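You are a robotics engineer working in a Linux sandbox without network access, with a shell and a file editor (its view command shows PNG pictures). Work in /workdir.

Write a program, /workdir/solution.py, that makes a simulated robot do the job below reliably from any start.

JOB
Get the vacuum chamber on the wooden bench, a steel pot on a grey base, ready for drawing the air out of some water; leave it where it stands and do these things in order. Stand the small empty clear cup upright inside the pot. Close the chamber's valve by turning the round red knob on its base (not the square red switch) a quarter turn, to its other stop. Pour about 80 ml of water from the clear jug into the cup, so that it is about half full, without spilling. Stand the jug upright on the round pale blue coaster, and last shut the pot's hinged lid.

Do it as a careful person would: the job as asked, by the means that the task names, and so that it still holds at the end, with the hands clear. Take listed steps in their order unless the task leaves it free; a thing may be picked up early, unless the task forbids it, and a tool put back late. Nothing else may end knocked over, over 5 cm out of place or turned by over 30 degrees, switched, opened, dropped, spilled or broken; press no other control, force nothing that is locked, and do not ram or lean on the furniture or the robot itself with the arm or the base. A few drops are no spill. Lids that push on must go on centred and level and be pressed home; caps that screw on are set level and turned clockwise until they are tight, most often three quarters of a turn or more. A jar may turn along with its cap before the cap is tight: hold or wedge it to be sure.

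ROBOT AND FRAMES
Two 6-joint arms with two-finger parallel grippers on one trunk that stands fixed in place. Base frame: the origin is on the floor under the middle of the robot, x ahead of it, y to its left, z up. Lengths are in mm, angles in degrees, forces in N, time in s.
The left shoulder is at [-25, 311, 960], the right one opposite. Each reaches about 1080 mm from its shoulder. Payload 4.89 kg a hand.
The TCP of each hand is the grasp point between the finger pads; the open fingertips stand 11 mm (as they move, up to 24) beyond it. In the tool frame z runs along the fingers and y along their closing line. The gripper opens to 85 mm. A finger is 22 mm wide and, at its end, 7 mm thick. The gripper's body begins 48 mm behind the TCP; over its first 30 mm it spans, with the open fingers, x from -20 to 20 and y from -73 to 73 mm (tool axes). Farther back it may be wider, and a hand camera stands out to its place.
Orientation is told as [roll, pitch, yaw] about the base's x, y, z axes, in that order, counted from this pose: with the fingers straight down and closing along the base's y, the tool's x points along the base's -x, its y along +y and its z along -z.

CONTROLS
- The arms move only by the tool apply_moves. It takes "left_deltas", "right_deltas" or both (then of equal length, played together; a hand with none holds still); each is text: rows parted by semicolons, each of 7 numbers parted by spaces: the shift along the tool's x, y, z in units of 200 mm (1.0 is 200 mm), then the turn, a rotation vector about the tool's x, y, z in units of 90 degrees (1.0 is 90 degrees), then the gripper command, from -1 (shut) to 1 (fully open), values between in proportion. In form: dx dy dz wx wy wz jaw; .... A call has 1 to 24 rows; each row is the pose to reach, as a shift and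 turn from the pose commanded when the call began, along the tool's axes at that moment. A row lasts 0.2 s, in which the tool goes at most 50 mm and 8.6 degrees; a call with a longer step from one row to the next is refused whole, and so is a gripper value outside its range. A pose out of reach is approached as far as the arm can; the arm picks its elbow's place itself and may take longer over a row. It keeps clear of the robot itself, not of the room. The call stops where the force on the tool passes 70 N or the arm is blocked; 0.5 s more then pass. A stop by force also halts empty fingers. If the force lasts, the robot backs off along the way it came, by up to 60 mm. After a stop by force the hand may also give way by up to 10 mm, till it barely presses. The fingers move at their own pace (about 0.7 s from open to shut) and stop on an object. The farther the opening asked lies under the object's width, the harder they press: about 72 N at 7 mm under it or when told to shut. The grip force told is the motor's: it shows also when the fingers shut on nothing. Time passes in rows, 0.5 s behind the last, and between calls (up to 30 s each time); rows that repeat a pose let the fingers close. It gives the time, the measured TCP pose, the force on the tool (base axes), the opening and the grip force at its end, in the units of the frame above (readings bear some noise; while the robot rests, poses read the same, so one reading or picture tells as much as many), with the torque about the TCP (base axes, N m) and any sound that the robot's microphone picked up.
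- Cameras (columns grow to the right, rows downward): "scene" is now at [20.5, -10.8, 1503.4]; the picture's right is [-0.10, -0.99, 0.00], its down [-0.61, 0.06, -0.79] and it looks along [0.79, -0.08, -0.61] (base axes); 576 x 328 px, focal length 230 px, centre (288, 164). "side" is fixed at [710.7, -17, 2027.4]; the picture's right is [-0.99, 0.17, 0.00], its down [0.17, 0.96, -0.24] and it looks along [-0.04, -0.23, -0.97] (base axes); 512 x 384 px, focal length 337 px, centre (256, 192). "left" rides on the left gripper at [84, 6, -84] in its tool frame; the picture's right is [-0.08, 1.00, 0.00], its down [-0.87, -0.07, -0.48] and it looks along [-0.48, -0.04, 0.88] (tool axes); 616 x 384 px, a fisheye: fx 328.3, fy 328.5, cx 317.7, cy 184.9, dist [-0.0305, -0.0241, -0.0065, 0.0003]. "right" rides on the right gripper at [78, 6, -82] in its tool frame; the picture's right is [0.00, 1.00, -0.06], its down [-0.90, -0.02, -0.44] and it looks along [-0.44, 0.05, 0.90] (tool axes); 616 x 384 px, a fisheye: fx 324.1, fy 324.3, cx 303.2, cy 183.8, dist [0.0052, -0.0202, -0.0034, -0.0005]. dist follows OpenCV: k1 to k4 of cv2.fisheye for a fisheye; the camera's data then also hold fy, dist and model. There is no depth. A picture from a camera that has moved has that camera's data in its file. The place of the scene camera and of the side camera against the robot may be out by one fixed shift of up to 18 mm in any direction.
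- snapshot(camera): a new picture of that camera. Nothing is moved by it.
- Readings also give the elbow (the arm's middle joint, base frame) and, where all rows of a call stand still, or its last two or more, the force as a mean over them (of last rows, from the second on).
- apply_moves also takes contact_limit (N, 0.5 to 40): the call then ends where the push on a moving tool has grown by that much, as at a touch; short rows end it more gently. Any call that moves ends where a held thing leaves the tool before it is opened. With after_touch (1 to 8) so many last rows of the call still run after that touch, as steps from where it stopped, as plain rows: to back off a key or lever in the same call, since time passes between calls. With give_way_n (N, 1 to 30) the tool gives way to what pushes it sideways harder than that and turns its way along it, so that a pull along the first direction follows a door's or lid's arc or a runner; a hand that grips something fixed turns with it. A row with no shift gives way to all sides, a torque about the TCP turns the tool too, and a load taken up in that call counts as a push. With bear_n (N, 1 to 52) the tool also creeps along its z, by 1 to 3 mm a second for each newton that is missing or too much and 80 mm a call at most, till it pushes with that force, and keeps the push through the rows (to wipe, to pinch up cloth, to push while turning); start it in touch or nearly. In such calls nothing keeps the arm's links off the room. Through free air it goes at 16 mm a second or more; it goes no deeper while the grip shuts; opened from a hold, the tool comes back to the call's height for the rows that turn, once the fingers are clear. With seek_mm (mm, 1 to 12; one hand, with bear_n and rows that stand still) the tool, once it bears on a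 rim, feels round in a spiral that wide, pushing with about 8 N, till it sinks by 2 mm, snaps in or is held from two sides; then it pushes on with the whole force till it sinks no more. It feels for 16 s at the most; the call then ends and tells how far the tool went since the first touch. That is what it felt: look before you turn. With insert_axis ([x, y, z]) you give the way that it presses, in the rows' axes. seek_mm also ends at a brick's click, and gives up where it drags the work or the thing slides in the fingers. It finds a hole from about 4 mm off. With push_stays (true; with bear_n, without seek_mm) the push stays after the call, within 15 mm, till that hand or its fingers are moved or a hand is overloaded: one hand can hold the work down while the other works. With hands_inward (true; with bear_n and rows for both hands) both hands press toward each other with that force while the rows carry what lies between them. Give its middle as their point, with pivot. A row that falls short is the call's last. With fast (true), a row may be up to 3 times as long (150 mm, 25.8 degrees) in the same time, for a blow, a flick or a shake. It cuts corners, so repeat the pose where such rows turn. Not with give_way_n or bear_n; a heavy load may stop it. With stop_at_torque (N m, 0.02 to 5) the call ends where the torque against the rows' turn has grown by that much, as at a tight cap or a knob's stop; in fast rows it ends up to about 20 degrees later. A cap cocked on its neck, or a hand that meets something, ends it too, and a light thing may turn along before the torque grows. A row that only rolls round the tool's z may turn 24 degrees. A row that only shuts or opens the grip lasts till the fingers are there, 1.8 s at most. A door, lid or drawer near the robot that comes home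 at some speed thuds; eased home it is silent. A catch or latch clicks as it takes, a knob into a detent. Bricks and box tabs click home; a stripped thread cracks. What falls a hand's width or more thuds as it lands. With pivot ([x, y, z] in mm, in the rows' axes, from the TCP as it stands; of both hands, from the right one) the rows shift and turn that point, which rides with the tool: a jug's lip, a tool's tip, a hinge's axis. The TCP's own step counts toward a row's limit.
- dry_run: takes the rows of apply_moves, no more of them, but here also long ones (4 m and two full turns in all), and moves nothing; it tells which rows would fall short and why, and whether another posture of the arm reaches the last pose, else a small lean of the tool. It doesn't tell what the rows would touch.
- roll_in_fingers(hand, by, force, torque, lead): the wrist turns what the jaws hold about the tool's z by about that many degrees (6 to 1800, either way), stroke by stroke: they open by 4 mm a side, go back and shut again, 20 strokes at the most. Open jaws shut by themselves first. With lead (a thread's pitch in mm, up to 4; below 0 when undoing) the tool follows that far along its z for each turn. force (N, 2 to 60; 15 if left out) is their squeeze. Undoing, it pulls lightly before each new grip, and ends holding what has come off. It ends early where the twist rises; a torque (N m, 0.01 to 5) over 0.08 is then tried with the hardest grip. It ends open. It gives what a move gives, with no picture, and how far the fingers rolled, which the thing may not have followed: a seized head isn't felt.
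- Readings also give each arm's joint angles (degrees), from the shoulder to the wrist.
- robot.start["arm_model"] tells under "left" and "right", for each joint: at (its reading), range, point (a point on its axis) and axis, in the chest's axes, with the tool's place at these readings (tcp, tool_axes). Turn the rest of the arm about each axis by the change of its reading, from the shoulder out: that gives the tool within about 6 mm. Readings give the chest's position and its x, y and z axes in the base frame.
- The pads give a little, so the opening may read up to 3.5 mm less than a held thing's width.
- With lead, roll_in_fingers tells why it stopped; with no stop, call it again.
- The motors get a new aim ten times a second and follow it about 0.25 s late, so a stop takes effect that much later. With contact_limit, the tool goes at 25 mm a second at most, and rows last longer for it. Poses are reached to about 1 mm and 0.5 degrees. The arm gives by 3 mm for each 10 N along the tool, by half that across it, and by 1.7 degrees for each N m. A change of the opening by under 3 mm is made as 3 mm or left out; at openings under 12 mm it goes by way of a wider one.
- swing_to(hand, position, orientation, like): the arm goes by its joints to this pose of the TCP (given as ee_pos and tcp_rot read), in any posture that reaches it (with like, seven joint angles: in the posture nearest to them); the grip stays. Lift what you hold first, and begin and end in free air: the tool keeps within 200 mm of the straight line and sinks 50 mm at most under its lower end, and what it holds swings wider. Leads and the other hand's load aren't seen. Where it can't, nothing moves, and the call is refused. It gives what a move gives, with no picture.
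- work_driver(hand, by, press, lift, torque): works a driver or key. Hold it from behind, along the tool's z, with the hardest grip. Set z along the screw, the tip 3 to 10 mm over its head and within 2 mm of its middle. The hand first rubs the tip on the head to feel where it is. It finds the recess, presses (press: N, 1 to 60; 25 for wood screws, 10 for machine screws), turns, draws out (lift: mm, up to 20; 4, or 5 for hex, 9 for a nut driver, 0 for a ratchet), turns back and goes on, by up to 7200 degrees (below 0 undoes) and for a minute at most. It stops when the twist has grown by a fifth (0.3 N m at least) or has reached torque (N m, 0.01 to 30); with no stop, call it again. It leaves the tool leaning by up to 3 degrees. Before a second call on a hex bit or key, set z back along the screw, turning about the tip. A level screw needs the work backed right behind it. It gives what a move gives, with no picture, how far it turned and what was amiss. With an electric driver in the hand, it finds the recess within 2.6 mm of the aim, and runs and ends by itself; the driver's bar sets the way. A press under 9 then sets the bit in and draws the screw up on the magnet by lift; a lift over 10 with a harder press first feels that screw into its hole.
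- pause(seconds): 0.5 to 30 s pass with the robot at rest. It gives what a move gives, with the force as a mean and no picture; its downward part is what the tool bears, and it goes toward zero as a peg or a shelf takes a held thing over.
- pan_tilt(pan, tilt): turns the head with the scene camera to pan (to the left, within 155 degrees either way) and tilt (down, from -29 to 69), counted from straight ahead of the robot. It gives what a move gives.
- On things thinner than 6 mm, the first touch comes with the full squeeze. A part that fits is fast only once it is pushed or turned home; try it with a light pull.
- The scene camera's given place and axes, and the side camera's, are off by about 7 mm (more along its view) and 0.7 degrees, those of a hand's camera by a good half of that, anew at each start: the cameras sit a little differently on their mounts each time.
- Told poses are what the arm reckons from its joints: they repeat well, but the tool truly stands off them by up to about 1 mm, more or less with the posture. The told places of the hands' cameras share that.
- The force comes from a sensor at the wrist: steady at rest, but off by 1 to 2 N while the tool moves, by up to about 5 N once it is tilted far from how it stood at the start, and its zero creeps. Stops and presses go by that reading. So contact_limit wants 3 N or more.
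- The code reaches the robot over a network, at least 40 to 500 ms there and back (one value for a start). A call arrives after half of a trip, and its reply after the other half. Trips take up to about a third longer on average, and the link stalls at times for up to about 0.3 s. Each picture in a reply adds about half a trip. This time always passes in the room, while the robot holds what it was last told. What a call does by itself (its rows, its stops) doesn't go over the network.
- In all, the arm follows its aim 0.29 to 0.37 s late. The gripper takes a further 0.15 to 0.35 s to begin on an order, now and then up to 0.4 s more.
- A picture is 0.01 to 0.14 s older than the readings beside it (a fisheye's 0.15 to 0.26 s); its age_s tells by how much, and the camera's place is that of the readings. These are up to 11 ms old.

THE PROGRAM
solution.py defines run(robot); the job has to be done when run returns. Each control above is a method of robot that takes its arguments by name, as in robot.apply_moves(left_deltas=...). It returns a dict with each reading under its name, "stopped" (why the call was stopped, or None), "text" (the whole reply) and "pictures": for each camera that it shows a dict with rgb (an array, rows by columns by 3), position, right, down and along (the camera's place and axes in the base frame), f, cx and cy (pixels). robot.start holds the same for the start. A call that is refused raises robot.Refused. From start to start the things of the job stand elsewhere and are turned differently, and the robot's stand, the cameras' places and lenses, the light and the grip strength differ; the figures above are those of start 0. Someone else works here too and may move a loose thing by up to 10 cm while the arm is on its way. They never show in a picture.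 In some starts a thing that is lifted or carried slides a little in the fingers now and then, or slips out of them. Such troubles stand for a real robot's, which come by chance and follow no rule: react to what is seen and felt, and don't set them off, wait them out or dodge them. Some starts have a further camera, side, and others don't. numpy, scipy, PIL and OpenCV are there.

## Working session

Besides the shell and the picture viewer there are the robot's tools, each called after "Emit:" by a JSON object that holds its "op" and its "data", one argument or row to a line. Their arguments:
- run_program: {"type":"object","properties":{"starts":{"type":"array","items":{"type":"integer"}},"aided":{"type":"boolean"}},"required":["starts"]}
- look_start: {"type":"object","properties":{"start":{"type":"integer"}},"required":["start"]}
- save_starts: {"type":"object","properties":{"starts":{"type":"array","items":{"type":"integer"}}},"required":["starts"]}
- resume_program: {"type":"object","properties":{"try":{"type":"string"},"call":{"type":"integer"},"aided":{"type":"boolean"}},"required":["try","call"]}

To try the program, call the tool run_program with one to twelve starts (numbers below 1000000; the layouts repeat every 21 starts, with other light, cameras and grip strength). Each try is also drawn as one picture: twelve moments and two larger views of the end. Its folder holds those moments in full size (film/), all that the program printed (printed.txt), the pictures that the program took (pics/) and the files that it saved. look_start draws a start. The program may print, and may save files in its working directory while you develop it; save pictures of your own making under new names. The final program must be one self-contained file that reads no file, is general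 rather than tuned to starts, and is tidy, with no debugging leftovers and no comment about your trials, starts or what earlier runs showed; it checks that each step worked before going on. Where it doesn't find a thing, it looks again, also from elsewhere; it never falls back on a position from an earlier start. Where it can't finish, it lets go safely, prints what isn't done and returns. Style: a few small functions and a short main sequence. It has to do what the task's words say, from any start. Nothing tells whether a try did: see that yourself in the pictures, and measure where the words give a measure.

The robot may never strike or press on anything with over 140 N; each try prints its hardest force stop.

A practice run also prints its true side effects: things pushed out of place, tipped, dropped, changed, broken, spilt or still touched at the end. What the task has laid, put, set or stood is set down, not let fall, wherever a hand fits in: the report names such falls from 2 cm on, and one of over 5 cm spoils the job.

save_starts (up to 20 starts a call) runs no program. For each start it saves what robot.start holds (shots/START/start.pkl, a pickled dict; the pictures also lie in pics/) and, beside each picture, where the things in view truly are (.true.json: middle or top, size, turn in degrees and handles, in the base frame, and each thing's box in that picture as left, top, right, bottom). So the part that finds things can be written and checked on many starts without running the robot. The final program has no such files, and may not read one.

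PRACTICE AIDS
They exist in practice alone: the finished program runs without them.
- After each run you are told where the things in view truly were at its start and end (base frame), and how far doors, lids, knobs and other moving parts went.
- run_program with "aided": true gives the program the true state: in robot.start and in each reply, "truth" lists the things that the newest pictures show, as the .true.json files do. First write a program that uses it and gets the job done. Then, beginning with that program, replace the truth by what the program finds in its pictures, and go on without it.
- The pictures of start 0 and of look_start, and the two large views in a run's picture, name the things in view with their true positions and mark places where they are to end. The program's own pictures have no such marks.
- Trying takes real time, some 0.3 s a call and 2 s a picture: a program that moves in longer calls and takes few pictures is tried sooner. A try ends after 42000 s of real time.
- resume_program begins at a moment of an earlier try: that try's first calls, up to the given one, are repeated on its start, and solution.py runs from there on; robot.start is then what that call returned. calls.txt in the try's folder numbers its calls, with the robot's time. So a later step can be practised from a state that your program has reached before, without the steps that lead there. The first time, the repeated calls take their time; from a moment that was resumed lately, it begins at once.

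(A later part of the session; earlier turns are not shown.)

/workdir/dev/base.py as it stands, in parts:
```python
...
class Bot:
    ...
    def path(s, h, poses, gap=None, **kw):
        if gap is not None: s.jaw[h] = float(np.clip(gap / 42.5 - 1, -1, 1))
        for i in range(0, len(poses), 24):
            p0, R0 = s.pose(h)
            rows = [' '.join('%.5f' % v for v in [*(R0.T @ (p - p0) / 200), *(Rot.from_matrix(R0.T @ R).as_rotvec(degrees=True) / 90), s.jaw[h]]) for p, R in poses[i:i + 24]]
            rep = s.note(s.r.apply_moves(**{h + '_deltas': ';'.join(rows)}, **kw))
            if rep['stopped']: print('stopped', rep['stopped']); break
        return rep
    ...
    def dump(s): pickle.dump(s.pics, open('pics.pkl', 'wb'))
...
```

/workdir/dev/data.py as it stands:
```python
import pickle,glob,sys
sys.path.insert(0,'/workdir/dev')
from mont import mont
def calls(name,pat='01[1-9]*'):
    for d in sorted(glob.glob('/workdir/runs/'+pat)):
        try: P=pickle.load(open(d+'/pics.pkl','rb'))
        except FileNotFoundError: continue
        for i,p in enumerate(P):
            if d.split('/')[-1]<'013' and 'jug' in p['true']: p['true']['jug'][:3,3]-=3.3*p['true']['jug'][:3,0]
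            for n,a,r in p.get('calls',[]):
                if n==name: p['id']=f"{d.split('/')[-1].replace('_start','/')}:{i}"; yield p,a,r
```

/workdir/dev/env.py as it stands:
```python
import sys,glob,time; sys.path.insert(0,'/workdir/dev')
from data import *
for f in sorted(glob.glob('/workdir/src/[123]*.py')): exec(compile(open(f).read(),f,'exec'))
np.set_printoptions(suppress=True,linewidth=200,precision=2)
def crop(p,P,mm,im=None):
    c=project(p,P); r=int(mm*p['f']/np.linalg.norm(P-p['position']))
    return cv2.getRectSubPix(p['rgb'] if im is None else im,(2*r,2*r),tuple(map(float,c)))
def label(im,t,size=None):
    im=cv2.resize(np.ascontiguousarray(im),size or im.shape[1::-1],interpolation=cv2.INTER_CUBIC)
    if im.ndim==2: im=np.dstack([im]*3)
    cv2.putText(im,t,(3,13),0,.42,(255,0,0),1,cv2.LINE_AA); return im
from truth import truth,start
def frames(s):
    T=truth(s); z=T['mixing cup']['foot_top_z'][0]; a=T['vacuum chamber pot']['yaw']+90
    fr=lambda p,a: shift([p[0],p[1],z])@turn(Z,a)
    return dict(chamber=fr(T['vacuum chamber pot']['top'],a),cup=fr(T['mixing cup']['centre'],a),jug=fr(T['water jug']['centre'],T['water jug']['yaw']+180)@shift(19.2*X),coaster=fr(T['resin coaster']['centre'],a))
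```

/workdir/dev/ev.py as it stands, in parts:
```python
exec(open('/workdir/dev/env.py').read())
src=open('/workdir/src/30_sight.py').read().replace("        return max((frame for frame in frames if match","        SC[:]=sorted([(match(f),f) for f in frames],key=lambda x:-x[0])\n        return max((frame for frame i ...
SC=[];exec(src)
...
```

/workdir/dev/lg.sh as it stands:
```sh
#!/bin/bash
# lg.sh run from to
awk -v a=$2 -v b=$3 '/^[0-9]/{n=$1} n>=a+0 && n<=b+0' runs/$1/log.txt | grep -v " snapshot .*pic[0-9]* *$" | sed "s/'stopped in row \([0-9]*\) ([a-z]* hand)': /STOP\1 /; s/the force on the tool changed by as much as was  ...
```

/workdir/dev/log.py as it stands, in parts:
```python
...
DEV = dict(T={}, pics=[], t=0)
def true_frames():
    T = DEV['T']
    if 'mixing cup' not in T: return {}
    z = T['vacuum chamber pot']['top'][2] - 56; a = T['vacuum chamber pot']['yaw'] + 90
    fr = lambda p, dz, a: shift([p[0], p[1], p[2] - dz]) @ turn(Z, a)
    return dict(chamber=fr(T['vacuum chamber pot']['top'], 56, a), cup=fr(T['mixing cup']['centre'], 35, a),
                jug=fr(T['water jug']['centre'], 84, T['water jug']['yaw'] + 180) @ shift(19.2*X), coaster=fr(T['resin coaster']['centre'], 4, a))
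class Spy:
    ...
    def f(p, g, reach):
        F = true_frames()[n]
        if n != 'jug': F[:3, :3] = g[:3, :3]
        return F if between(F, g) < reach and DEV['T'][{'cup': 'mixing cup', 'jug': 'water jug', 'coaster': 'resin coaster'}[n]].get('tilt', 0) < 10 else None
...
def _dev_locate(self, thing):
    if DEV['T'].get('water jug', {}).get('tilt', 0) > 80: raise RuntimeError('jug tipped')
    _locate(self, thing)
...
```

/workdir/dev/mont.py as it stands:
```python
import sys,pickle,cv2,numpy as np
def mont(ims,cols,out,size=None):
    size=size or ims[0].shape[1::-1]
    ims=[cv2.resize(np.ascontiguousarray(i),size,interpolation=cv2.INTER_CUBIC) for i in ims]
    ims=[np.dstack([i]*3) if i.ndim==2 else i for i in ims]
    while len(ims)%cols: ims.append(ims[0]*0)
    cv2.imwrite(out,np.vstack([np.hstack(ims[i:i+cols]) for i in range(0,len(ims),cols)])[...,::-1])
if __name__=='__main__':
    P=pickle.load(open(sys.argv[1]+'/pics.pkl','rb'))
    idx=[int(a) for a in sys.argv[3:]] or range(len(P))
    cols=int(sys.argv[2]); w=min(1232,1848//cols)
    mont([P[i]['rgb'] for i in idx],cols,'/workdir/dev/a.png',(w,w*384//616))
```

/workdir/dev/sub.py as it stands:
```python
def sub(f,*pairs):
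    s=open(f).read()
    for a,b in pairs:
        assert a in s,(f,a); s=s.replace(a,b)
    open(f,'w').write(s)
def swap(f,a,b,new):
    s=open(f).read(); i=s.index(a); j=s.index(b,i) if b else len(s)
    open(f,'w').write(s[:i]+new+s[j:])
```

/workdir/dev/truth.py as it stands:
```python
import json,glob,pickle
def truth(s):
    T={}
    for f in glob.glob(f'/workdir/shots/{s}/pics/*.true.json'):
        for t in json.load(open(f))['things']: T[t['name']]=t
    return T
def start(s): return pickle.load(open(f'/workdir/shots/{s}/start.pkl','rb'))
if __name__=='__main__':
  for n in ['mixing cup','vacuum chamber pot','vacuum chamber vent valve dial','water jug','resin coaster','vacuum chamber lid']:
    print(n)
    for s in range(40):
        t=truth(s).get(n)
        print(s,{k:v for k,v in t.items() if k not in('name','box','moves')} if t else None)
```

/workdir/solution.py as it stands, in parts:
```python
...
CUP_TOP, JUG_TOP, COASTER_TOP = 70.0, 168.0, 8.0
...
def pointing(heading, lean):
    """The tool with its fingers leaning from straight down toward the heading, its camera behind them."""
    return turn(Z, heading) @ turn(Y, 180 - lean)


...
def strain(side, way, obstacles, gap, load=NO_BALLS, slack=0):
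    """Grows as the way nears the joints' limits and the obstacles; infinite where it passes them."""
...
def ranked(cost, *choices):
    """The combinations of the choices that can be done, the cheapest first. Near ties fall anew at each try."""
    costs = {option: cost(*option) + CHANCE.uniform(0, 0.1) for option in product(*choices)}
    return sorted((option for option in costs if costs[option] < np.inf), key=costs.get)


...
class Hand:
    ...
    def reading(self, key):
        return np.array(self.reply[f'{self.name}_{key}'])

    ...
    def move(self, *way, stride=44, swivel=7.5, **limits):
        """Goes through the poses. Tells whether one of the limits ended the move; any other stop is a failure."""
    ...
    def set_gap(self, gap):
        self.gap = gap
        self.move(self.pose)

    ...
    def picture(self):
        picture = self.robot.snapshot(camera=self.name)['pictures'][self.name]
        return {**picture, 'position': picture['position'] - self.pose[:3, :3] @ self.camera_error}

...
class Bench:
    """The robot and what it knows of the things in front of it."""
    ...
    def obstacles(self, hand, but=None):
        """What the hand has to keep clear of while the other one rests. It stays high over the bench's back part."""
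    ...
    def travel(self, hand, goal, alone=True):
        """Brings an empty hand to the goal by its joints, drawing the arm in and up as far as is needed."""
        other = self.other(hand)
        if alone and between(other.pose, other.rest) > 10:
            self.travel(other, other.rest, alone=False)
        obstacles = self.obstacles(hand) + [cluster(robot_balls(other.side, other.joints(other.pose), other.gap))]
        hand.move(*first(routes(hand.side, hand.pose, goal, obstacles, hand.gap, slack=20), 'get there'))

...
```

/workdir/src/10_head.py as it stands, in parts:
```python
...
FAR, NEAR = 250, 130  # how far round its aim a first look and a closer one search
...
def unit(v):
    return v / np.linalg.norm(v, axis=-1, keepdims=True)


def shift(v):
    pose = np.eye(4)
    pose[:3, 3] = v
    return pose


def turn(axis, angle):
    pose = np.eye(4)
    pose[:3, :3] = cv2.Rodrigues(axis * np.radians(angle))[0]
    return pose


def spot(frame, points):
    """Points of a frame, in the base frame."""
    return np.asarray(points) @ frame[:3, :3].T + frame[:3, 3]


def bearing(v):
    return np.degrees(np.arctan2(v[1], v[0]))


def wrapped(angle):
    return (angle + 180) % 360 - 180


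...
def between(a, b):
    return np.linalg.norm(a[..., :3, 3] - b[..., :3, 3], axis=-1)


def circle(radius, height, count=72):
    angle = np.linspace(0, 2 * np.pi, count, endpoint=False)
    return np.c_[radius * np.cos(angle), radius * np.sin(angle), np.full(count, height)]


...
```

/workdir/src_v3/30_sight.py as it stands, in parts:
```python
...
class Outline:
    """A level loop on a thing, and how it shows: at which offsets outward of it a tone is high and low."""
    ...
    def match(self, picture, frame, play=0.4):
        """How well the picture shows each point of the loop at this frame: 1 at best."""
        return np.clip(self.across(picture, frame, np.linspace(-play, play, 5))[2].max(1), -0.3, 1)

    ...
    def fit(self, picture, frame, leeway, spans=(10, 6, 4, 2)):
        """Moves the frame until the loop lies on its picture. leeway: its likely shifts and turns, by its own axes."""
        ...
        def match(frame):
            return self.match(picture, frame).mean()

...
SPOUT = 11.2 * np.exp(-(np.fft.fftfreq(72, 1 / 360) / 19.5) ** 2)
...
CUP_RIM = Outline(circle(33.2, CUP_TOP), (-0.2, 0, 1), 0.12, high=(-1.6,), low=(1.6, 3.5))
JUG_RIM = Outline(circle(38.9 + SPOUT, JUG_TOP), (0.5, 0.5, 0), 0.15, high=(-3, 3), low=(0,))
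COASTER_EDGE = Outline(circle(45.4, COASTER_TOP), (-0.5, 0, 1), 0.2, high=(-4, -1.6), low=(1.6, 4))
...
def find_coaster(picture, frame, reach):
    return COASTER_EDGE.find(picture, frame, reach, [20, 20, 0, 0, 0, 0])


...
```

```bash
cd /workdir && cat > dev/gr.py <<'EOF'
"""where the jug's axis truly is from the TCP during approach and at grasp"""
from env import *
import re
for d in sorted(sum([glob.glob('/workdir/runs/'+a) for a in sys.argv[1:]],[])):
    c=None; out=[]
    for l in open(d+'/log.txt'):
        m=re.match(r'(\d+) t=(\S+) \S+ (\S+) ([lr]) .*?(\[.*?\]) (\[.*?\]) F(\[.*?\]) gap (\S+)/(\S+)',l); j=re.search(r'jug=(\(.*?\))',l)
        if j: c,yaw,tilt=eval(j[1])
        if m and c and 'move_jug' not in m[3] and 'pour_water' in m[3] and ('grasp' in m[3] or 'approach' in m[3] or 'seat' in m[3]):
            T=shift(eval(m[5])); T[:3,:3]=Rotation.from_euler('xyz',eval(m[6]),degrees=True).as_matrix()*[-1,1,-1]
            J=shift(np.array(c)-[0,0,84])@turn(Z,yaw+180)@shift(19.2*X); h=unit(T[:3,2]*[1,1,0]); o=J[:3,3]-T[:3,3]
            if o@h<45: out.append(f"{m[1]}{m[3].split('>')[2][0]} out {o@h:.1f} side {o@T[:3,1]:.1f} z {-o[2]:.1f} yaw {wrapped(bearing(h)-yaw-180):.0f} F {np.array(eval(m[7]))@h:.0f},{eval(m[7])[2]:.0f} gap {m[8]}/{m[9]}"+('\n' if 'grasp' in m[3] else ' |'))
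    print(d.split('/')[-1],'\n',' '.join(out))
EOF
cd dev; python3 gr.py '017*' '020*'
```

```text
017_start16 
 
017_start18 
 
017_start4 
 
020_start0 
 88a out 10.6 side -1.6 z 127.8 yaw -100 F -1,-4 gap 85.1/0.0 | 89g out 11.7 side -1.5 z 128.4 yaw -100 F -2,-1 gap 80.0/71.4
 137a out 38.3 side -1.3 z 201.6 yaw -90 F -1,1 gap 84.9/0.1 | 140a out 32.4 side -0.3 z 123.2 yaw -90 F -3,-1 gap 84.9/0.0 | 141a out 9.9 side 0.2 z 128.0 yaw -99 F -4,-4 gap 84.9/0.0 | 142g out 12.0 side -0.7 z 128.2 yaw -99 F -4,0 gap 80.5/71.5

020_start14 
 100a out 37.2 side -1.4 z 201.0 yaw -91 F 0,-0 gap 85.1/0.1 | 103a out 32.5 side 0.4 z 124.7 yaw -91 F 0,1 gap 85.1/0.0 | 104a out 12.0 side 2.0 z 129.6 yaw -95 F 0,-0 gap 85.1/0.0 | 105g out 16.8 side -0.7 z 128.4 yaw -95 F 1,-1 gap 78.0/33.1

020_start16 
 84a out 12.0 side 0.2 z 128.4 yaw 97 F 1,-3 gap 84.7/0.1 | 85g out 13.7 side 1.9 z 128.8 yaw 99 F 1,1 gap 80.0/69.9
 139a out 38.0 side -0.9 z 199.8 yaw 91 F 1,1 gap 84.7/0.0 | 142a out 33.5 side -0.5 z 124.6 yaw 90 F 1,1 gap 84.7/0.0 | 143a out 11.2 side 1.6 z 128.5 yaw 98 F 1,-3 gap 84.7/0.1 | 144g out 13.1 side 1.9 z 128.8 yaw 99 F 1,0 gap 80.0/70.8

020_start17 
 103a out 36.5 side 0.5 z 200.4 yaw 90 F -1,0 gap 85.3/0.0 | 106a out 31.1 side 0.5 z 123.3 yaw 90 F -3,-1 gap 85.3/0.1 | 107a out 9.1 side 2.2 z 127.9 yaw 98 F -3,-6 gap 85.3/0.1 | 108g out 10.6 side 0.8 z 128.0 yaw 99 F -3,-0 gap 80.2/68.0

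020_start18 
 95a out 7.5 side -2.3 z 126.7 yaw -97 F -1,-8 gap 85.1/0.1 | 96g out 8.2 side -1.4 z 127.0 yaw -98 F -2,-4 gap 80.8/29.7

020_start29 
 105a out 37.4 side -1.6 z 200.9 yaw -90 F 0,-0 gap 85.1/0.1 | 108a out 32.6 side -0.9 z 124.8 yaw -91 F -1,0 gap 85.1/0.2 | 109a out 9.8 side 1.4 z 128.9 yaw -97 F -1,-4 gap 85.1/0.0 | 110g out 11.8 side -1.4 z 127.6 yaw -99 F -1,-0 gap 80.3/78.9
```

```bash
cd /workdir && cat > dev/b1.py <<'EOF'
from env import *
C=[(p,a,r) for p,a,r in calls('find_jug','0[12][0-9]*') if r is not None and p['id']>='016' and p['truth']['water jug'].get('tilt',0)<2 and between(r,p['true']['jug'])<12 and a[1]<=NEAR]
print(len(C))
for R,H in [(38.9,168),(39.4,168),(39.9,168),(39.4,169)]:
    O=Outline(circle(R+SPOUT,H),(0.5,0.5,0),0.15,high=(-3,3),low=(0,)); rows=[]
    for p,a,r in C:
        T=p['true']['jug']; F=O.fit(p,r,[20,20,20,0,0,20],spans=(4,2)); v=spot(T,168*Z)-p['position']; e=(F-T)[:3,3]; h=unit(v*[1,1,0])
        rows.append([np.linalg.norm(v),np.degrees(np.arccos(-unit(v)[2])),e@h,e@np.cross(Z,h),e[2],e@unit(v),wrapped(bearing(F[:,0])-bearing(T[:,0])),(r-T)[2,3],(a[0]-T)[2,3]])
    rows=np.array(rows)
    for lo,hi in [(0,160),(160,200),(200,250),(250,400)]:
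        m=(rows[:,0]>=lo)&(rows[:,0]<hi)
        if m.any(): print(R,H,m.sum(),rows[m].mean(0).round(1),rows[m].std(0)[2:].round(1))
EOF
cd dev; python3 b1.py
```

```text
Traceback (most recent call last):
  File "/workdir/dev/b1.py", line 2, in <module>
    C=[(p,a,r) for p,a,r in calls('find_jug','0[12][0-9]*') if r is not None and p['id']>='016' and p['truth']['water jug'].get('tilt',0)<2 and between(r,p['true']['jug'])<12 and a[1]<=NEAR]
                            ~~~~~^^^^^^^^^^^^^^^^^^^^^^^^^^
  File "/workdir/dev/data.py", line 9, in calls
    if d.split('/')[-1]<'013' and 'jug' in p['true']: p['true']['jug'][:3,3]-=3.3*p['true']['jug'][:3,0]
                                           ~^^^^^^^^
KeyError: 'true'
```

```bash
cd /workdir/dev && sed -i "s/calls('find_jug','0\[12\]\[0-9\]\*')/[*calls('find_jug','01[4-9]*'),*calls('find_jug','02*')]/; s/ and p\['id'\]>='016'//" b1.py && python3 b1.py
```

```text
272
38.9 168 46 [156.5  51.1  -0.9  -1.9  -0.2  -0.5   3.8   2.    1.4] [1.8 1.5 2.9 2.9 9.2 0.6 0.8]
38.9 168 106 [182.   34.2   0.5  -1.   -1.2   1.3  -0.3   1.8   0.9] [2.2 2.1 4.5 4.6 2.2 0.8 0.9]
38.9 168 113 [208.5   9.3   1.    0.2  -0.4   0.5  -0.5   0.6   0.1] [2.  1.6 4.9 4.8 1.1 0.9 1.2]
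38.9 168 7 [292.2   7.6   0.1  -0.1  -3.9   3.9   0.4   0.7   0.9] [1.3 0.4 0.9 1.  0.6 1.  1. ]
39.4 168 46 [156.5  51.1   0.5  -2.   -1.4   1.4   4.    2.    1.4] [1.7 1.5 2.8 2.7 9.4 0.6 0.8]
39.4 168 106 [182.   34.2   1.8  -1.   -3.    3.5  -0.4   1.8   0.9] [2.2 2.1 4.6 4.7 1.9 0.8 0.9]
39.4 168 113 [208.5   9.3   1.5   0.2  -3.    3.1  -0.3   0.6   0.1] [2.  1.6 4.9 4.8 2.  0.9 1.2]
39.4 168 7 [292.2   7.6   0.6  -0.1  -7.6   7.6   0.4   0.7   0.9] [1.3 0.4 0.9 1.  0.6 1.  1. ]
39.9 168 46 [156.5  51.1   1.7  -1.9  -2.4   2.9   4.    2.    1.4] [ 1.9  1.6  3.   3.  10.2  0.6  0.8]
39.9 168 106 [182.   34.2   2.9  -1.   -4.6   5.5  -0.4   1.8   0.9] [2.2 2.1 4.7 4.7 2.4 0.8 0.9]
39.9 168 113 [208.5   9.3   1.9   0.2  -5.5   5.7  -0.2   0.6   0.1] [2.1 1.6 4.9 4.9 2.  0.9 1.2]
39.9 168 7 [292.2   7.6   1.   -0.1 -11.3  11.4   0.4   0.7   0.9] [1.3 0.4 0.8 1.  0.8 1.  1. ]
39.4 169 46 [156.5  51.1  -0.5  -1.5  -1.3   0.6   6.    2.    1.4] [2.  1.3 3.3 3.4 9.9 0.6 0.8]
39.4 169 106 [182.   34.2   1.5  -1.   -3.7   3.9  -0.5   1.8   0.9] [2.4 2.1 4.8 5.  2.7 0.8 0.9]
39.4 169 113 [208.5   9.3   1.5   0.2  -4.    4.1  -0.3   0.6   0.1] [2.  1.6 4.9 4.8 2.  0.9 1.2]
39.4 169 7 [292.2   7.6   0.5  -0.1  -8.7   8.7   0.4   0.7   0.9] [1.3 0.4 0.9 1.  0.6 1.  1. ]
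```

```bash
cd /workdir && cat > dev/b2.py <<'EOF'
from env import *
import re
for d in sorted(glob.glob('/workdir/runs/0*')):
    try: L=open(d+'/log.txt').readlines()
    except: continue
    was={}; out=[]
    for l in L:
        for n,v in re.findall(r' (cup|jug|coaster)=(\(.*?\))',l):
            c=np.array(eval(v)[0])
            if n in was and np.linalg.norm(c-was[n])>8 and not re.search('carry|fill_cup|set_down|tip',l) and abs(c[2]-was[n][2])<3: out.append(f"{n} {(c-was[n])[:2]} {' '.join(l.split()[:4])}")
            was[n]=c
    if out: print(d.split('/')[-1],out[:3])
for p,a,r in [*calls('find_jug','01[4-9]*'),*calls('find_jug','02*')]:
    if 'stand_jug' in p['tag']: print(p['id'],a[1],None if r is None else (r-p['true']['jug'])[:3,3].round(1),(p['true']['jug']-p['true']['coaster'])[:3,3].round(),end=' | ')
EOF
cd dev; python3 b2.py | cut -c1-2500
```

```text
013_start29 ['jug [  0 -19] 233 t=451.0 (12s) clear_hands>travel']
014_start14 ['jug [-1 15] 27 t=58.1 (26s) l', 'jug [ 0 -9] 33 t=70.5 (2s) set_gap']
016_start16 ['jug [-13  -2] 47 t=95.7 (6s) l']
016_start18 ['jug [ 1 10] 47 t=75.5 (5s) l', 'jug [ -3 -14] 50 t=89.2 (6s) l']
020_start0 ['jug [ 2 -8] 141 t=397.8 (3s) pour_water>take>approach']
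020_start14 ['jug [ 5 -9] 104 t=269.0 (4s) pour_water>take>approach']
020_start16 ['jug [ 3 -9] 143 t=442.0 (5s) pour_water>take>approach']
020_start17 ['jug [-3  9] 107 t=283.8 (3s) pour_water>take>approach']
020_start29 ['jug [ 4 -7] 109 t=268.9 (3s) pour_water>take>approach']
018/0:31 250 None [155. 235. -43.] | 018/0:32 250 None [155. 235. -43.] | 018/0:33 250 None [155. 235. -43.] | 018/0:34 250 None [155. 235. -43.] | 018/0:35 250 None [155. 235. -43.] | 018/0:36 250 None [155. 235. -43.] | 018/0:37 250 None [155. 235. -43.] | 018/0:38 250 None [155. 235. -43.] | 018/0:39 250 None [155. 235. -43.] | 018/0:40 250 None [155. 235. -43.] | 018/0:41 250 None [155. 235. -43.] | 018/0:42 250 None [155. 235. -43.] | 018/0:43 250 None [155. 235. -43.] | 018/0:44 250 None [155. 235. -43.] | 018/0:45 250 None [155. 235. -43.] | 018/0:46 250 None [155. 235. -43.] | 018/0:47 250 None [155. 235. -43.] | 018/0:48 250 None [155. 235. -43.] | 018/0:49 250 None [155. 235. -43.] | 018/0:50 250 None [155. 235. -43.] | 018/0:51 250 None [155. 235. -43.] | 018/0:52 250 None [155. 235. -43.] | 018/0:53 250 None [155. 235. -43.] | 018/0:54 250 None [155. 235. -43.] | 018/0:55 250 None [155. 235. -43.] | 018/0:56 250 None [155. 235. -43.] | 018/0:57 250 None [155. 235. -43.] | 018/0:58 250 None [155. 235. -43.] | 018/0:59 250 None [155. 235. -43.] | 018/0:60 250 None [155. 235. -43.] | 018/0:61 250 None [155. 235. -43.] | 018/0:62 250 None [155. 235. -43.] | 018/14:36 250 [ 0.3 -1.   2.2] [133. 166.   0.] | 018/14:37 130 None [133. 166.   0.] | 018/14:38 130 [ 0.7 -0.7  1.8] [133. 166.   0.] | 018/14:40 0 [-0.4 -0.4  2.6] [133. 166.   0.] | 018/14:41 0 [-1.  -0.2  2.7] [133. 166.   0.] | 018/14:42 0 None [133. 166.   0.] | 018/14:43 250 [0.4 0.  0.2] [133. 166.   0.] | 018/14:44 130 None [133.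 166.   0.] | 018/14:45 130 None [133. 166.   0.] | 018/14:46 130 [ 0.7 -0.3  2.2] [133. 166.   0.] | 018/14:47 0 [-0.8 -0.8  2.1] [133. 166.   0.] | 018/14:48 0 [-1.  -0.3  2.4] [133. 166.   0.] | 018/14:49 0 None [133. 166.   0.] | 018/14:50 250 [ 1.1  0.1 -0.1] [133. 166.   0.] | 018/14:51 130 None [133. 166.   0.] | 018/14:52 130 [ 1.   0.6 -0.6] [133. 166.   0.] | 018/14:53 0 [-0.8 -0.8  2. ] [133. 166.   0.] | 018/14:54 0 [-1.  -0.3  2.4] [133. 166.   0.] | 018/14:55 0 None [133. 166.   0.] | 018/14:56 250 [ 1.1 -0.6  2. ] [133. 166.   0.] | 018/14:57 130 [0.7 0.3 0.9] [133. 166.   0.] | 018/14:58 0 [-1.  -0.8  2.8] [133. 166.   0.] | 018/14:59 0 [-1.2 -0.6  2.3] [133. 166.   0.] | 018/14:60 0 None [133. 166.   0.] | 018/14:61 250 [ 0.6 -0.5  1.4] [133. 166.   0.] | 018/14:62 130 None [133. 166.   0.] | 018/14:63 130 [ 0.7 -0.2  1.7] [133. 166.   0.] | 018/14:64 250 [ 0.9 -1.2  2.6] [133. 166.   0.] | 018/14:65 130 None [133. 166.   0.] | 018/14:66 130 [ 
```

```bash
cd /workdir && cat > dev/b3.py <<'EOF'
from env import *
A=[*calls('find_jug','01[3-9]*'),*calls('find_jug','02*')]
for p,a,r in A:
    if between(p['true']['jug'],p['true']['coaster'])<25:
        T=p['true']['coaster']; c=find_coaster(p,T,60)
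        print(p['id'],a[1],None if r is None else (r-p['true']['jug'])[2,3].round(1),'c',None if c is None else int(between(c,T)),round(COASTER_EDGE.match(p,T,1.5).mean(),2),end=' | ')
C=[(p,a,r) for p,a,r in A if r is not None and p['truth']['water jug'].get('tilt',0)<2 and between(r,p['true']['jug'])<12 and a[1]<=NEAR]
for R,H in [(38.9,168),(39.3,168),(38.9,169)]:
    O=Outline(circle(R+SPOUT,H),(0.5,0.5,0),0.15,high=(-3,3),low=(0,)); rows=[]
    for p,a,r in C:
        T=p['true']['jug']; r=r.copy(); r[2,3]=T[2,3]; F=O.fit(p,r,[20,20,0,0,0,20],spans=(4,2)); v=spot(T,168*Z)-p['position']; e=(F-T)[:3,3]; h=unit(v*[1,1,0])
        rows.append([np.linalg.norm(v),np.degrees(np.arccos(-unit(v)[2])),e@h,e@np.cross(Z,h),wrapped(bearing(F[:,0])-bearing(T[:,0])),100*O.match(p,F).mean()])
    rows=np.array(rows); print()
    for lo,hi in [(0,160),(160,200),(200,250),(250,400)]:
        m=(rows[:,0]>=lo)&(rows[:,0]<hi)
        if m.any(): print(R,H,m.sum(),rows[m].mean(0).round(1),rows[m].std(0)[2:].round(1))
EOF
cd dev; python3 b3.py | cut -c1-2500
```

```text
013/10:57 250 0.3 c 18 0.22 | 013/10:58 130 0.1 c None 0.09 | 013/12:52 250 0.4 c None 0.2 | 013/12:53 130 0.6 c None 0.43 | 013/15:103 250 1.1 c None 0.56 | 013/15:104 130 0.9 c None 0.12 | 013/16:95 250 1.7 c 15 0.26 | 013/16:96 130 1.5 c None 0.22 | 013/17:89 250 -2.0 c 12 0.27 | 013/17:90 130 None c None 0.49 | 013/17:91 130 -0.3 c None 0.23 | 013/18:140 250 -0.1 c None 0.31 | 013/18:141 130 -0.1 c None 0.35 | 013/22:54 250 -0.4 c 13 0.39 | 013/22:55 130 -0.0 c None 0.39 | 013/33:51 250 -0.2 c 16 0.3 | 013/33:52 130 -0.8 c None 0.34 | 018/18:30 250 -2.3 c None 0.36 | 018/18:31 130 0.6 c None 0.15 | 018/2:30 250 3.3 c 5 0.67 | 018/2:31 130 None c None 0.43 | 018/2:32 130 None c None 0.58 | 018/2:33 130 3.2 c None 0.61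 | 019/0:57 250 -0.3 c None 0.32 | 019/0:58 130 -0.3 c 0 0.64 | 019/0:60 0 1.5 c 1 0.74 | 019/0:61 0 1.6 c 2 0.75 | 019/0:62 250 -0.3 c None 0.45 | 019/0:63 130 0.8 c None 0.37 | 019/11:36 250 0.8 c 11 0.3 | 019/11:37 130 0.3 c None 0.26 | 019/14:49 250 -0.3 c None 0.29 | 019/14:50 130 0.7 c None 0.44 | 019/16:36 250 -0.2 c None 0.27 | 019/16:37 130 0.6 c None 0.14 | 019/3:36 250 -1.2 c None 0.42 | 019/3:37 130 0.6 c None 0.47 | 020/0:35 250 0.1 c None 0.41 | 020/0:36 130 0.8 c None 0.49 | 020/17:30 250 -1.8 c None 0.27 | 020/17:31 130 -0.8 c None 0.48 | 020/18:30 250 2.6 c 3 0.64 | 020/18:31 130 -0.3 c None 0.47 | 020/29:30 250 -0.0 c 3 0.56 | 020/29:31 130 1.0 c None 0.41 | 
38.9 168 64 [148.6  41.9  -1.7  -1.3   4.9  48.2] [ 2.2  1.9 11.  31.3]
38.9 168 160 [182.1  31.8  -0.7  -0.7  -0.2  55.7] [ 2.3  1.8  5.9 28.4]
38.9 168 168 [208.5  11.4   0.8   0.   -0.8  63. ] [ 2.1  1.5  5.9 26. ]
38.9 168 7 [292.2   7.6  -0.4  -0.2  -0.1  90.4] [1.  0.4 2.1 7.5]

39.3 168 64 [148.6  41.9  -1.8  -1.1   4.3  38.9] [ 2.1  1.9 11.2 37.4]
39.3 168 160 [182.1  31.8  -0.6  -0.5   0.6  46.4] [ 2.3  1.8  7.  30.4]
39.3 168 168 [208.5  11.4   0.9   0.1  -1.6  67.2] [ 2.2  1.6  7.8 32.7]
39.3 168 7 [292.2   7.6  -0.5  -0.1   2.1  86.7] [1.  0.4 2.4 8.6]

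38.9 169 64 [148.6  41.9  -2.5  -1.1   5.1  41.5] [ 2.2  2.  11.9 35.6]
38.9 169 160 [182.1  31.8  -1.1  -0.6  -0.4  50.7] [ 2.3  1.9  6.7 29.1]
38.9 169 168 [208.5  11.4   0.6   0.1  -0.8  64.7] [ 2.1  1.5  5.3 27.4]
38.9 169 7 [292.2   7.6  -0.5  -0.2   1.5  88.5] [1.1 0.3 2.1 5.9]
```

```bash
cd /workdir/dev && python3 - <<'EOF'
from sub import *
sub('data.py',("            for n,a,r in","            if p.get('cam') in p.get('errors',{}): p['position']=p['position']-p['pose'][p['cam']][:3,:3]@p['errors'][p['cam']]\n            for n,a,r in"))
sub('b3.py',("for p,a,r in A:\n    if between","for p,a,r in []:\n    if between"),("(38.9,169)","(38.9,169),(39.3,169),(39.7,168)"))
EOF
python3 b3.py; python3 b1.py
```

```text
38.9 168 47 [145.1  35.4   0.3   0.4   0.4  64.3] [ 0.8  0.8  1.5 19.4]
38.9 168 179 [182.5  32.7  -0.2   0.1  -0.4  82.2] [ 0.6  0.6  1.3 17.7]
38.9 168 166 [209.4  13.    0.2  -0.   -0.4  94.3] [ 0.6  0.6  0.9 10.6]
38.9 168 7 [296.8   7.6  -0.4  -0.4   0.5  96.3] [0.7 0.4 0.9 7.6]

39.3 168 47 [145.1  35.4   0.7   0.2   0.2  75.3] [ 0.8  0.7  1.1 12.5]
39.3 168 179 [182.5  32.7   0.1   0.1  -0.4  87.2] [ 0.6  0.6  1.4 12.5]
39.3 168 166 [209.4  13.    0.3  -0.1  -0.6  90.5] [0.7 0.7 2.3 8.2]
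39.3 168 7 [296.8   7.6  -0.4  -0.6  -0.9  92.8] [0.9 0.4 1.3 8.6]

38.9 169 47 [145.1  35.4  -0.2   0.2   0.3  75.7] [ 0.7  0.7  1.1 12. ]
38.9 169 179 [182.5  32.7  -0.7   0.1  -0.4  87.4] [ 0.7  0.6  1.3 13. ]
38.9 169 166 [209.4  13.   -0.   -0.   -0.7  93.9] [0.7 0.6 1.3 9. ]
38.9 169 7 [296.8   7.6  -0.5  -0.5   0.4  95.8] [0.7 0.4 0.6 8.7]

39.3 169 47 [145.1  35.4   0.1   0.2  -0.1  79.4] [ 0.7  0.6  1.8 10.3]
39.3 169 179 [182.5  32.7  -0.4   0.1  -0.2  86. ] [0.7 0.6 2.7 9.5]
39.3 169 166 [209.4  13.    0.   -0.1  -0.5  87.5] [0.7 0.7 3.  7.2]
39.3 169 7 [296.8   7.6  -0.6  -0.7   0.   90.4] [1.  0.3 2.  8. ]

39.7 168 47 [145.1  35.4   1.    0.2   0.1  78.9] [ 0.9  0.6  2.1 10. ]
39.7 168 179 [182.5  32.7   0.3   0.1  -0.6  84.9] [0.7 0.6 2.9 9.6]
39.7 168 166 [209.4  13.    0.3  -0.1  -0.4  84.8] [ 0.7  0.8  3.8 10.4]
39.7 168 7 [296.8   7.6  -0.3  -0.7   2.2  88. ] [1.  0.5 1.9 5.6]
272
38.9 168 25 [156.2  52.6  -1.4   0.4   2.4  -2.5   0.3   2.3   1.7] [0.6 0.4 0.5 0.6 0.9 0.5 0.7]
38.9 168 122 [181.5  35.9  -1.2   0.3   1.8  -2.1  -0.4   1.7   0.9] [0.9 0.5 0.8 1.1 1.2 0.8 1.1]
38.9 168 118 [209.4  11.1   0.   -0.1   0.7  -0.7  -0.4   0.7   0.2] [0.8 0.6 0.9 1.  0.7 0.9 1.1]
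38.9 168 7 [296.8   7.6  -0.4  -0.5   0.6  -0.7   0.4   0.7   0.9] [0.7 0.4 1.  0.9 0.6 1.  1. ]
39.4 168 25 [156.2  52.6   0.2   0.4   1.2  -0.6   0.1   2.3   1.7] [0.6 0.4 0.5 0.6 1.  0.5 0.7]
39.4 168 122 [181.5  35.9   0.1   0.3  -0.1   0.2  -0.4   1.7   0.9] [0.8 0.5 1.1 1.2 1.1 0.8 1.1]
39.4 168 118 [209.4  11.1   0.5  -0.1  -1.8   1.9  -0.4   0.7   0.2] [0.7 0.6 1.  1.  0.7 0.9 1.1]
39.4 168 7 [296.8   7.6   0.   -0.5  -3.1   3.    0.4   0.7   0.9] [0.6 0.4 1.  0.9 0.7 1.  1. ]
39.9 168 25 [156.2  52.6   1.8   0.4   0.    1.4   0.4   2.3   1.7] [0.7 0.4 0.6 0.7 1.1 0.5 0.7]
39.9 168 122 [181.5  35.9   1.4   0.3  -1.9   2.5  -0.4   1.7   0.9] [0.7 0.5 1.4 1.3 1.1 0.8 1.1]
39.9 168 118 [209.4  11.1   1.1  -0.1  -4.4   4.6  -0.4   0.7   0.2] [0.7 0.6 1.1 1.  0.6 0.9 1.1]
39.9 168 7 [296.8   7.6   0.5  -0.5  -6.8   6.8   0.5   0.7   0.9] [0.6 0.4 1.  0.9 0.7 1.  1. ]
39.4 169 25 [156.2  52.6   0.2   0.4   0.2   0.    0.2   2.3   1.7] [0.6 0.4 0.5 0.7 1.1 0.5 0.7]
39.4 169 122 [181.5  35.9   0.1   0.3  -1.1   1.   -0.4   1.7   0.9] [0.8 0.5 1.1 1.3 1.2 0.8 1.1]
39.4 169 118 [209.4  11.1   0.5  -0.1  -2.8   2.9  -0.4   0.7   0.2] [0.7 0.6 1.  1.  0.6 0.9 1.1]
39.4 169 7 [296.8   7.6   0.1  -0.5  -4.    4.    0.4   0.7   0.9] [0.6 0.4 1.  0.9 0.7 1.  1. ]
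```

```bash
cd /workdir && cat dev/x1.py; dev/lg.sh 017_start18 20 70 170 40; cat runs/017_start18/printed.txt | head
```

```text
def run(robot):
    spy = DEV['spy'] = Spy(robot); b = Bench(spy); W = true_frames()
    b.chamber, b.jug.frame, b.coaster.frame = W['chamber'], W['jug'], W['coaster']
    def report(h, tag):
        r = h.reply; t = DEV['T']['water jug']; T = h.pose
        print(f"{tag} {t['tilt']} c{spot(np.linalg.inv(T), np.array(t['centre'])).round().astype(int)} F{(h.reading('force') @ T[:3, :3]).round().astype(int)} g{h.reading('finger_gap')}", end='; ')
    def way(az, up, lean=70):
        g = shift(up * Z) @ pointing(az, lean) @ turn(Z, 180) @ shift(-3 * Z); return np.array([g @ shift(-70 * Z), g])
    h, az = ranked(lambda h, az: strain(h.side, b.jug.frame @ way(az, 115), b.obstacles(h, b.jug), 85), b.hands, (90, -90))[0]
    b.travel(h, b.jug.frame @ way(az, 120)[0])
    try:
      for off, pinch in ((0, 0), (1.5, 0), (-1.5, 0), (3, 0), (-3, 0), (3, 1), (-3, 1)):
        F = true_frames()['jug']; w = F @ shift(off * X) @ way(az, 119); h.move(w[0], w[1] @ shift(-45 * Z), stride=15); h.picture(); y0 = DEV['T']['water jug']['yaw']
        print('\n', off, end=' ')
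        if pinch:
            h.move(w[1] @ shift(-26 * Z), stride=4); h.set_gap(60); report(h, 'pinch'); h.set_gap(85)
        hit = h.move(w[1], stride=4, contact_limit=8); print(hit, round(between(h.pose, w[1])), end=' '); report(h, 'in'); print('yaw', DEV['T']['water jug']['yaw'] - y0, end=' ')
        h.set_gap(60); report(h, 'shut'); print('yaw', DEV['T']['water jug']['yaw'] - y0, end=' '); h.picture(); h.set_gap(85)
        h.move(w[0], stride=8)
        if abs(DEV['T']['water jug']['yaw'] - y0) > 5: print('(after', DEV['T']['water jug']['yaw'] - y0, end=')')
    finally: pickle.dump(DEV['pics'], open('pics.pkl', 'wb'))
20 t=35.1 l {cl8} [695,447,925] [-0,69,145] F[1,3,-2] gap 85.1/0.2 jug=([688,431,890],-125,0)
21 t=36.5 set_gap l [695,448,926] [-1,70,145] F[1,1,-3] gap 83.2/30.1 jug=([688,430,891],-125,0)
23 t=38.3 set_gap l [695,446,926] [-1,70,144] F[-0,0,-4] gap 85.1/0.0 jug=([688,430,890],-125,0)
24 t=40.9 l [641,484,949] [0,69,146] F[0,0,-4] gap 85.1/0.0 
25 t=42.1 l [663,474,941] [0,69,145] F[-0,0,-3] gap 85.1/0.1 
27 t=45.4 l {cl8} [697,449,926] [0,70,145] F[-3,-0,-2] gap 85.1/1.0 jug=([690,429,890],-123,0)
28 t=46.8 set_gap l [698,449,926] [0,70,145] F[-2,-0,-3] gap 82.8/29.7 jug=([692,430,891],-122,0)
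30 t=48.6 set_gap l [698,449,925] [-0,70,144] F[-0,0,-3] gap 85.1/0.3 jug=([692,430,890],-122,0)
31 t=51.2 l [644,487,950] [-0,70,144] F[-0,0,-4] gap 85.1/0.1 
32 t=52.6 l [662,468,940] [0,69,148] F[-0,1,-3] gap 85.1/0.1 
34 t=55.9 l {cl8} [698,446,927] [-0,70,147] F[-0,3,-1] gap 85.1/0.2 jug=([693,429,890],-126,0)
35 t=57.2 set_gap l [698,446,927] [-0,70,147] F[-1,4,-0] gap 82.4/30.1 jug=([693,427,891],-126,0)
37 t=59.5 set_gap l [698,446,927] [-0,70,147] F[-0,0,-3] gap 85.1/0.0 jug=([693,427,890],-126,0)
38 t=62.0 l [642,478,949] [0,69,148] F[-0,-0,-4] gap 85.1/0.0 
39 t=63.4 l [669,471,941] [0,69,144] F[-0,0,-3] gap 85.1/0.0 
41 t=65.3 l [683,460,934] [-0,70,143] F[-0,0,-3] gap 85.1/0.1 
42 t=66.7 set_gap l [683,460,935] [-0,70,143] F[-3,-1,-2] gap 73.3/29.7 jug=([695,428,891],-126,0)
43 t=68.1 set_gap l [684,461,934] [-0,70,143] F[0,0,-4] gap 84.8/0.0 jug=([695,428,890],-126,0)
44 t=70.2 l {cl8} [703,446,926] [0,69,144] F[-0,0,-4] gap 85.1/0.1 
45 t=71.8 set_gap l [703,446,926] [0,69,144] F[-2,-0,-3] gap 83.2/28.9 
46 t=71.8 picture snapshot 'left'} pic11 jug=([695,428,891],-126,0)
47 t=73.6 set_gap l [703,446,926] [0,69,144] F[-0,0,-4] gap 85.1/0.1 jug=([695,428,890],-126,0)
48 t=76.2 l [650,485,949] [0,70,144] F[-0,-0,-4] gap 85.1/0.1 
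49 t=77.3 l [668,467,941] [-1,69,143] F[-1,0,-3] gap 85.1/0.1 
51 t=79.3 l [682,457,934] [0,70,144] F[-0,1,-4] gap 85.1/0.1 
52 t=80.8 set_gap l [682,458,935] [0,70,144] F[1,2,-1] gap 72.7/29.5 jug=([695,425,891],-126,0)
53 t=82.2 set_gap l [682,457,935] [0,70,144] F[-0,0,-4] gap 85.1/0.1 jug=([695,425,890],-126,0)
54 t=84.4 l {cl8} [702,443,926] [0,70,144] F[-1,0,-3] gap 85.1/0.0 
55 t=86.2 set_gap l [702,443,926] [0,70,144] F[-1,1,-3] gap 83.5/30.0 jug=([695,425,891],-126,0)
57 t=88.0 set_gap l [702,442,926] [0,70,144] F[-0,0,-3] gap 85.1/0.1 jug=([695,425,890],-126,0)
58 t=90.5 l [648,482,949] [0,70,144] F[0,0,-4] gap 85.1/0.0 

 0 False 1 in 0 c[-33  19  15] F[-5  0  0] g85.1; yaw 0.0 shut 0 c[-32  19  15] F[-3  0 -1] g83.5; yaw 0.0 
 1.5 False 1 in 0 c[-33  20  15] F[-4  0  1] g85.1; yaw 0.0 shut 0 c[-33  19  16] F[-3  1  0] g83.2; yaw 1.0 
 -1.5 False 1 in 0 c[-33  18  15] F[-3 -4  0] g85.1; yaw -1.0 shut 0 c[-32  20  15] F[-3 -2  2] g83.2; yaw -1.0 
 3 False 1 in 0 c[-33  21  18] F[-3  3 -1] g85.1; yaw 2.0 shut 0 c[-31  19  18] F[-4  2  0] g82.8; yaw 3.0 
 -3 False 2 in 0 c[-33  18  17] F[-2 -3 -2] g85.1; yaw -4.0 shut 0 c[-32  19  18] F[-2 -4 -3] g82.4; yaw -4.0 
 3 pinch 0 c[-32  19  42] F[-3  3 -1] g73.3; False 0 in 0 c[-33  20  16] F[-5  0  1] g85.1; yaw 0.0 shut 0 c[-33  19  16] F[-4  2 -1] g83.2; yaw 0.0 
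 -3 pinch 0 c[-32  19  43] F[-2 -3  0] g72.7; False 1 in 0 c[-32  19  17] F[-4  0  0] g85.1; yaw 0.0 shut 0 c[-31  19  17] F[-4  0  0] g83.5; yaw 0.0 
```

```bash
cd /workdir && python3 - <<'EOF'
import sys; sys.path.insert(0,'dev')
from sub import *
sub('src/30_sight.py',("circle(38.9 + SPOUT, JUG_TOP)","circle(39 + SPOUT, JUG_TOP + 1)"))
sub('dev/log.py',("if DEV['T'].get('water jug', {}).get('tilt', 0) > 80","if DEV['T'].get('water jug', {}).get('tilt', 0) > 40"))
EOF
cat > dev/x2.py <<'EOF'

def run(robot):
    spy = DEV['spy'] = Spy(robot); b = Bench(spy); W = true_frames()
    b.chamber, b.jug.frame, b.coaster.frame = W['chamber'], W['jug'], W['coaster']
    def report(h, tag):
        t = DEV['T']['water jug']; T = h.pose; J = true_frames()['jug']; d = unit(T[:3, 2] * [1, 1, 0]); o = J[:3, 3] - T[:3, 3]; f = h.reading('force') - f0
        print(f"{tag} t{t['tilt']} out {o@d:.1f} z {T[2,3]-z0:.1f} up {J[2,3]-z0:.0f} yaw {wrapped(bearing(d)-t['yaw']-180):.0f} F {f@d:.0f},{f[2]:.0f} g{h.reading('finger_gap')}", end='; ')
    def at(az, far, up): return turn(Z, az) @ shift([-far, 0, up]) @ pointing(0, 70)
    h, az = ranked(lambda h, az: strain(h.side, b.jug.frame @ np.array([at(az, 80, 135), at(az, 0, 115)]), b.obstacles(h, b.jug), 85), b.hands, (90, -90))[0]
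    b.travel(h, b.jug.frame @ at(az, 80, 135)); z0 = b.jug.frame[2, 3]
    try:
      for far in (2, -2):
        F = true_frames()['jug']; h.move(F @ at(az, 80, 135), F @ at(az, 30, 119), stride=15); f0 = h.reading('force')
        print('\n', far, end=' ')
        h.move(F @ at(az, far, 119), stride=4, contact_limit=8); report(h, 'in')
        for z in (121, 123, 125, 127):
            h.move(F @ at(az, far, z), stride=1); report(h, '\n  up')
            h.set_gap(66); report(h, 'shut'); h.picture(); h.set_gap(85)
            if h.reading('force')[2] - f0[2] < -3: break
        h.move(F @ at(az, far, 120), F @ at(az, 30, 120), stride=4)
      F = true_frames()['jug']; h.move(F @ at(az, 30, 120), stride=4)
      for far in (2, -1, -4, -7, -10):
        h.move(F @ at(az, far, 120), stride=4); report(h, f'\n  deep {far}')
    finally: pickle.dump(DEV['pics'], open('pics.pkl', 'wb'))
EOF
cat src/*.py dev/log.py dev/x2.py > solution.py
```

```text
(no output)
```

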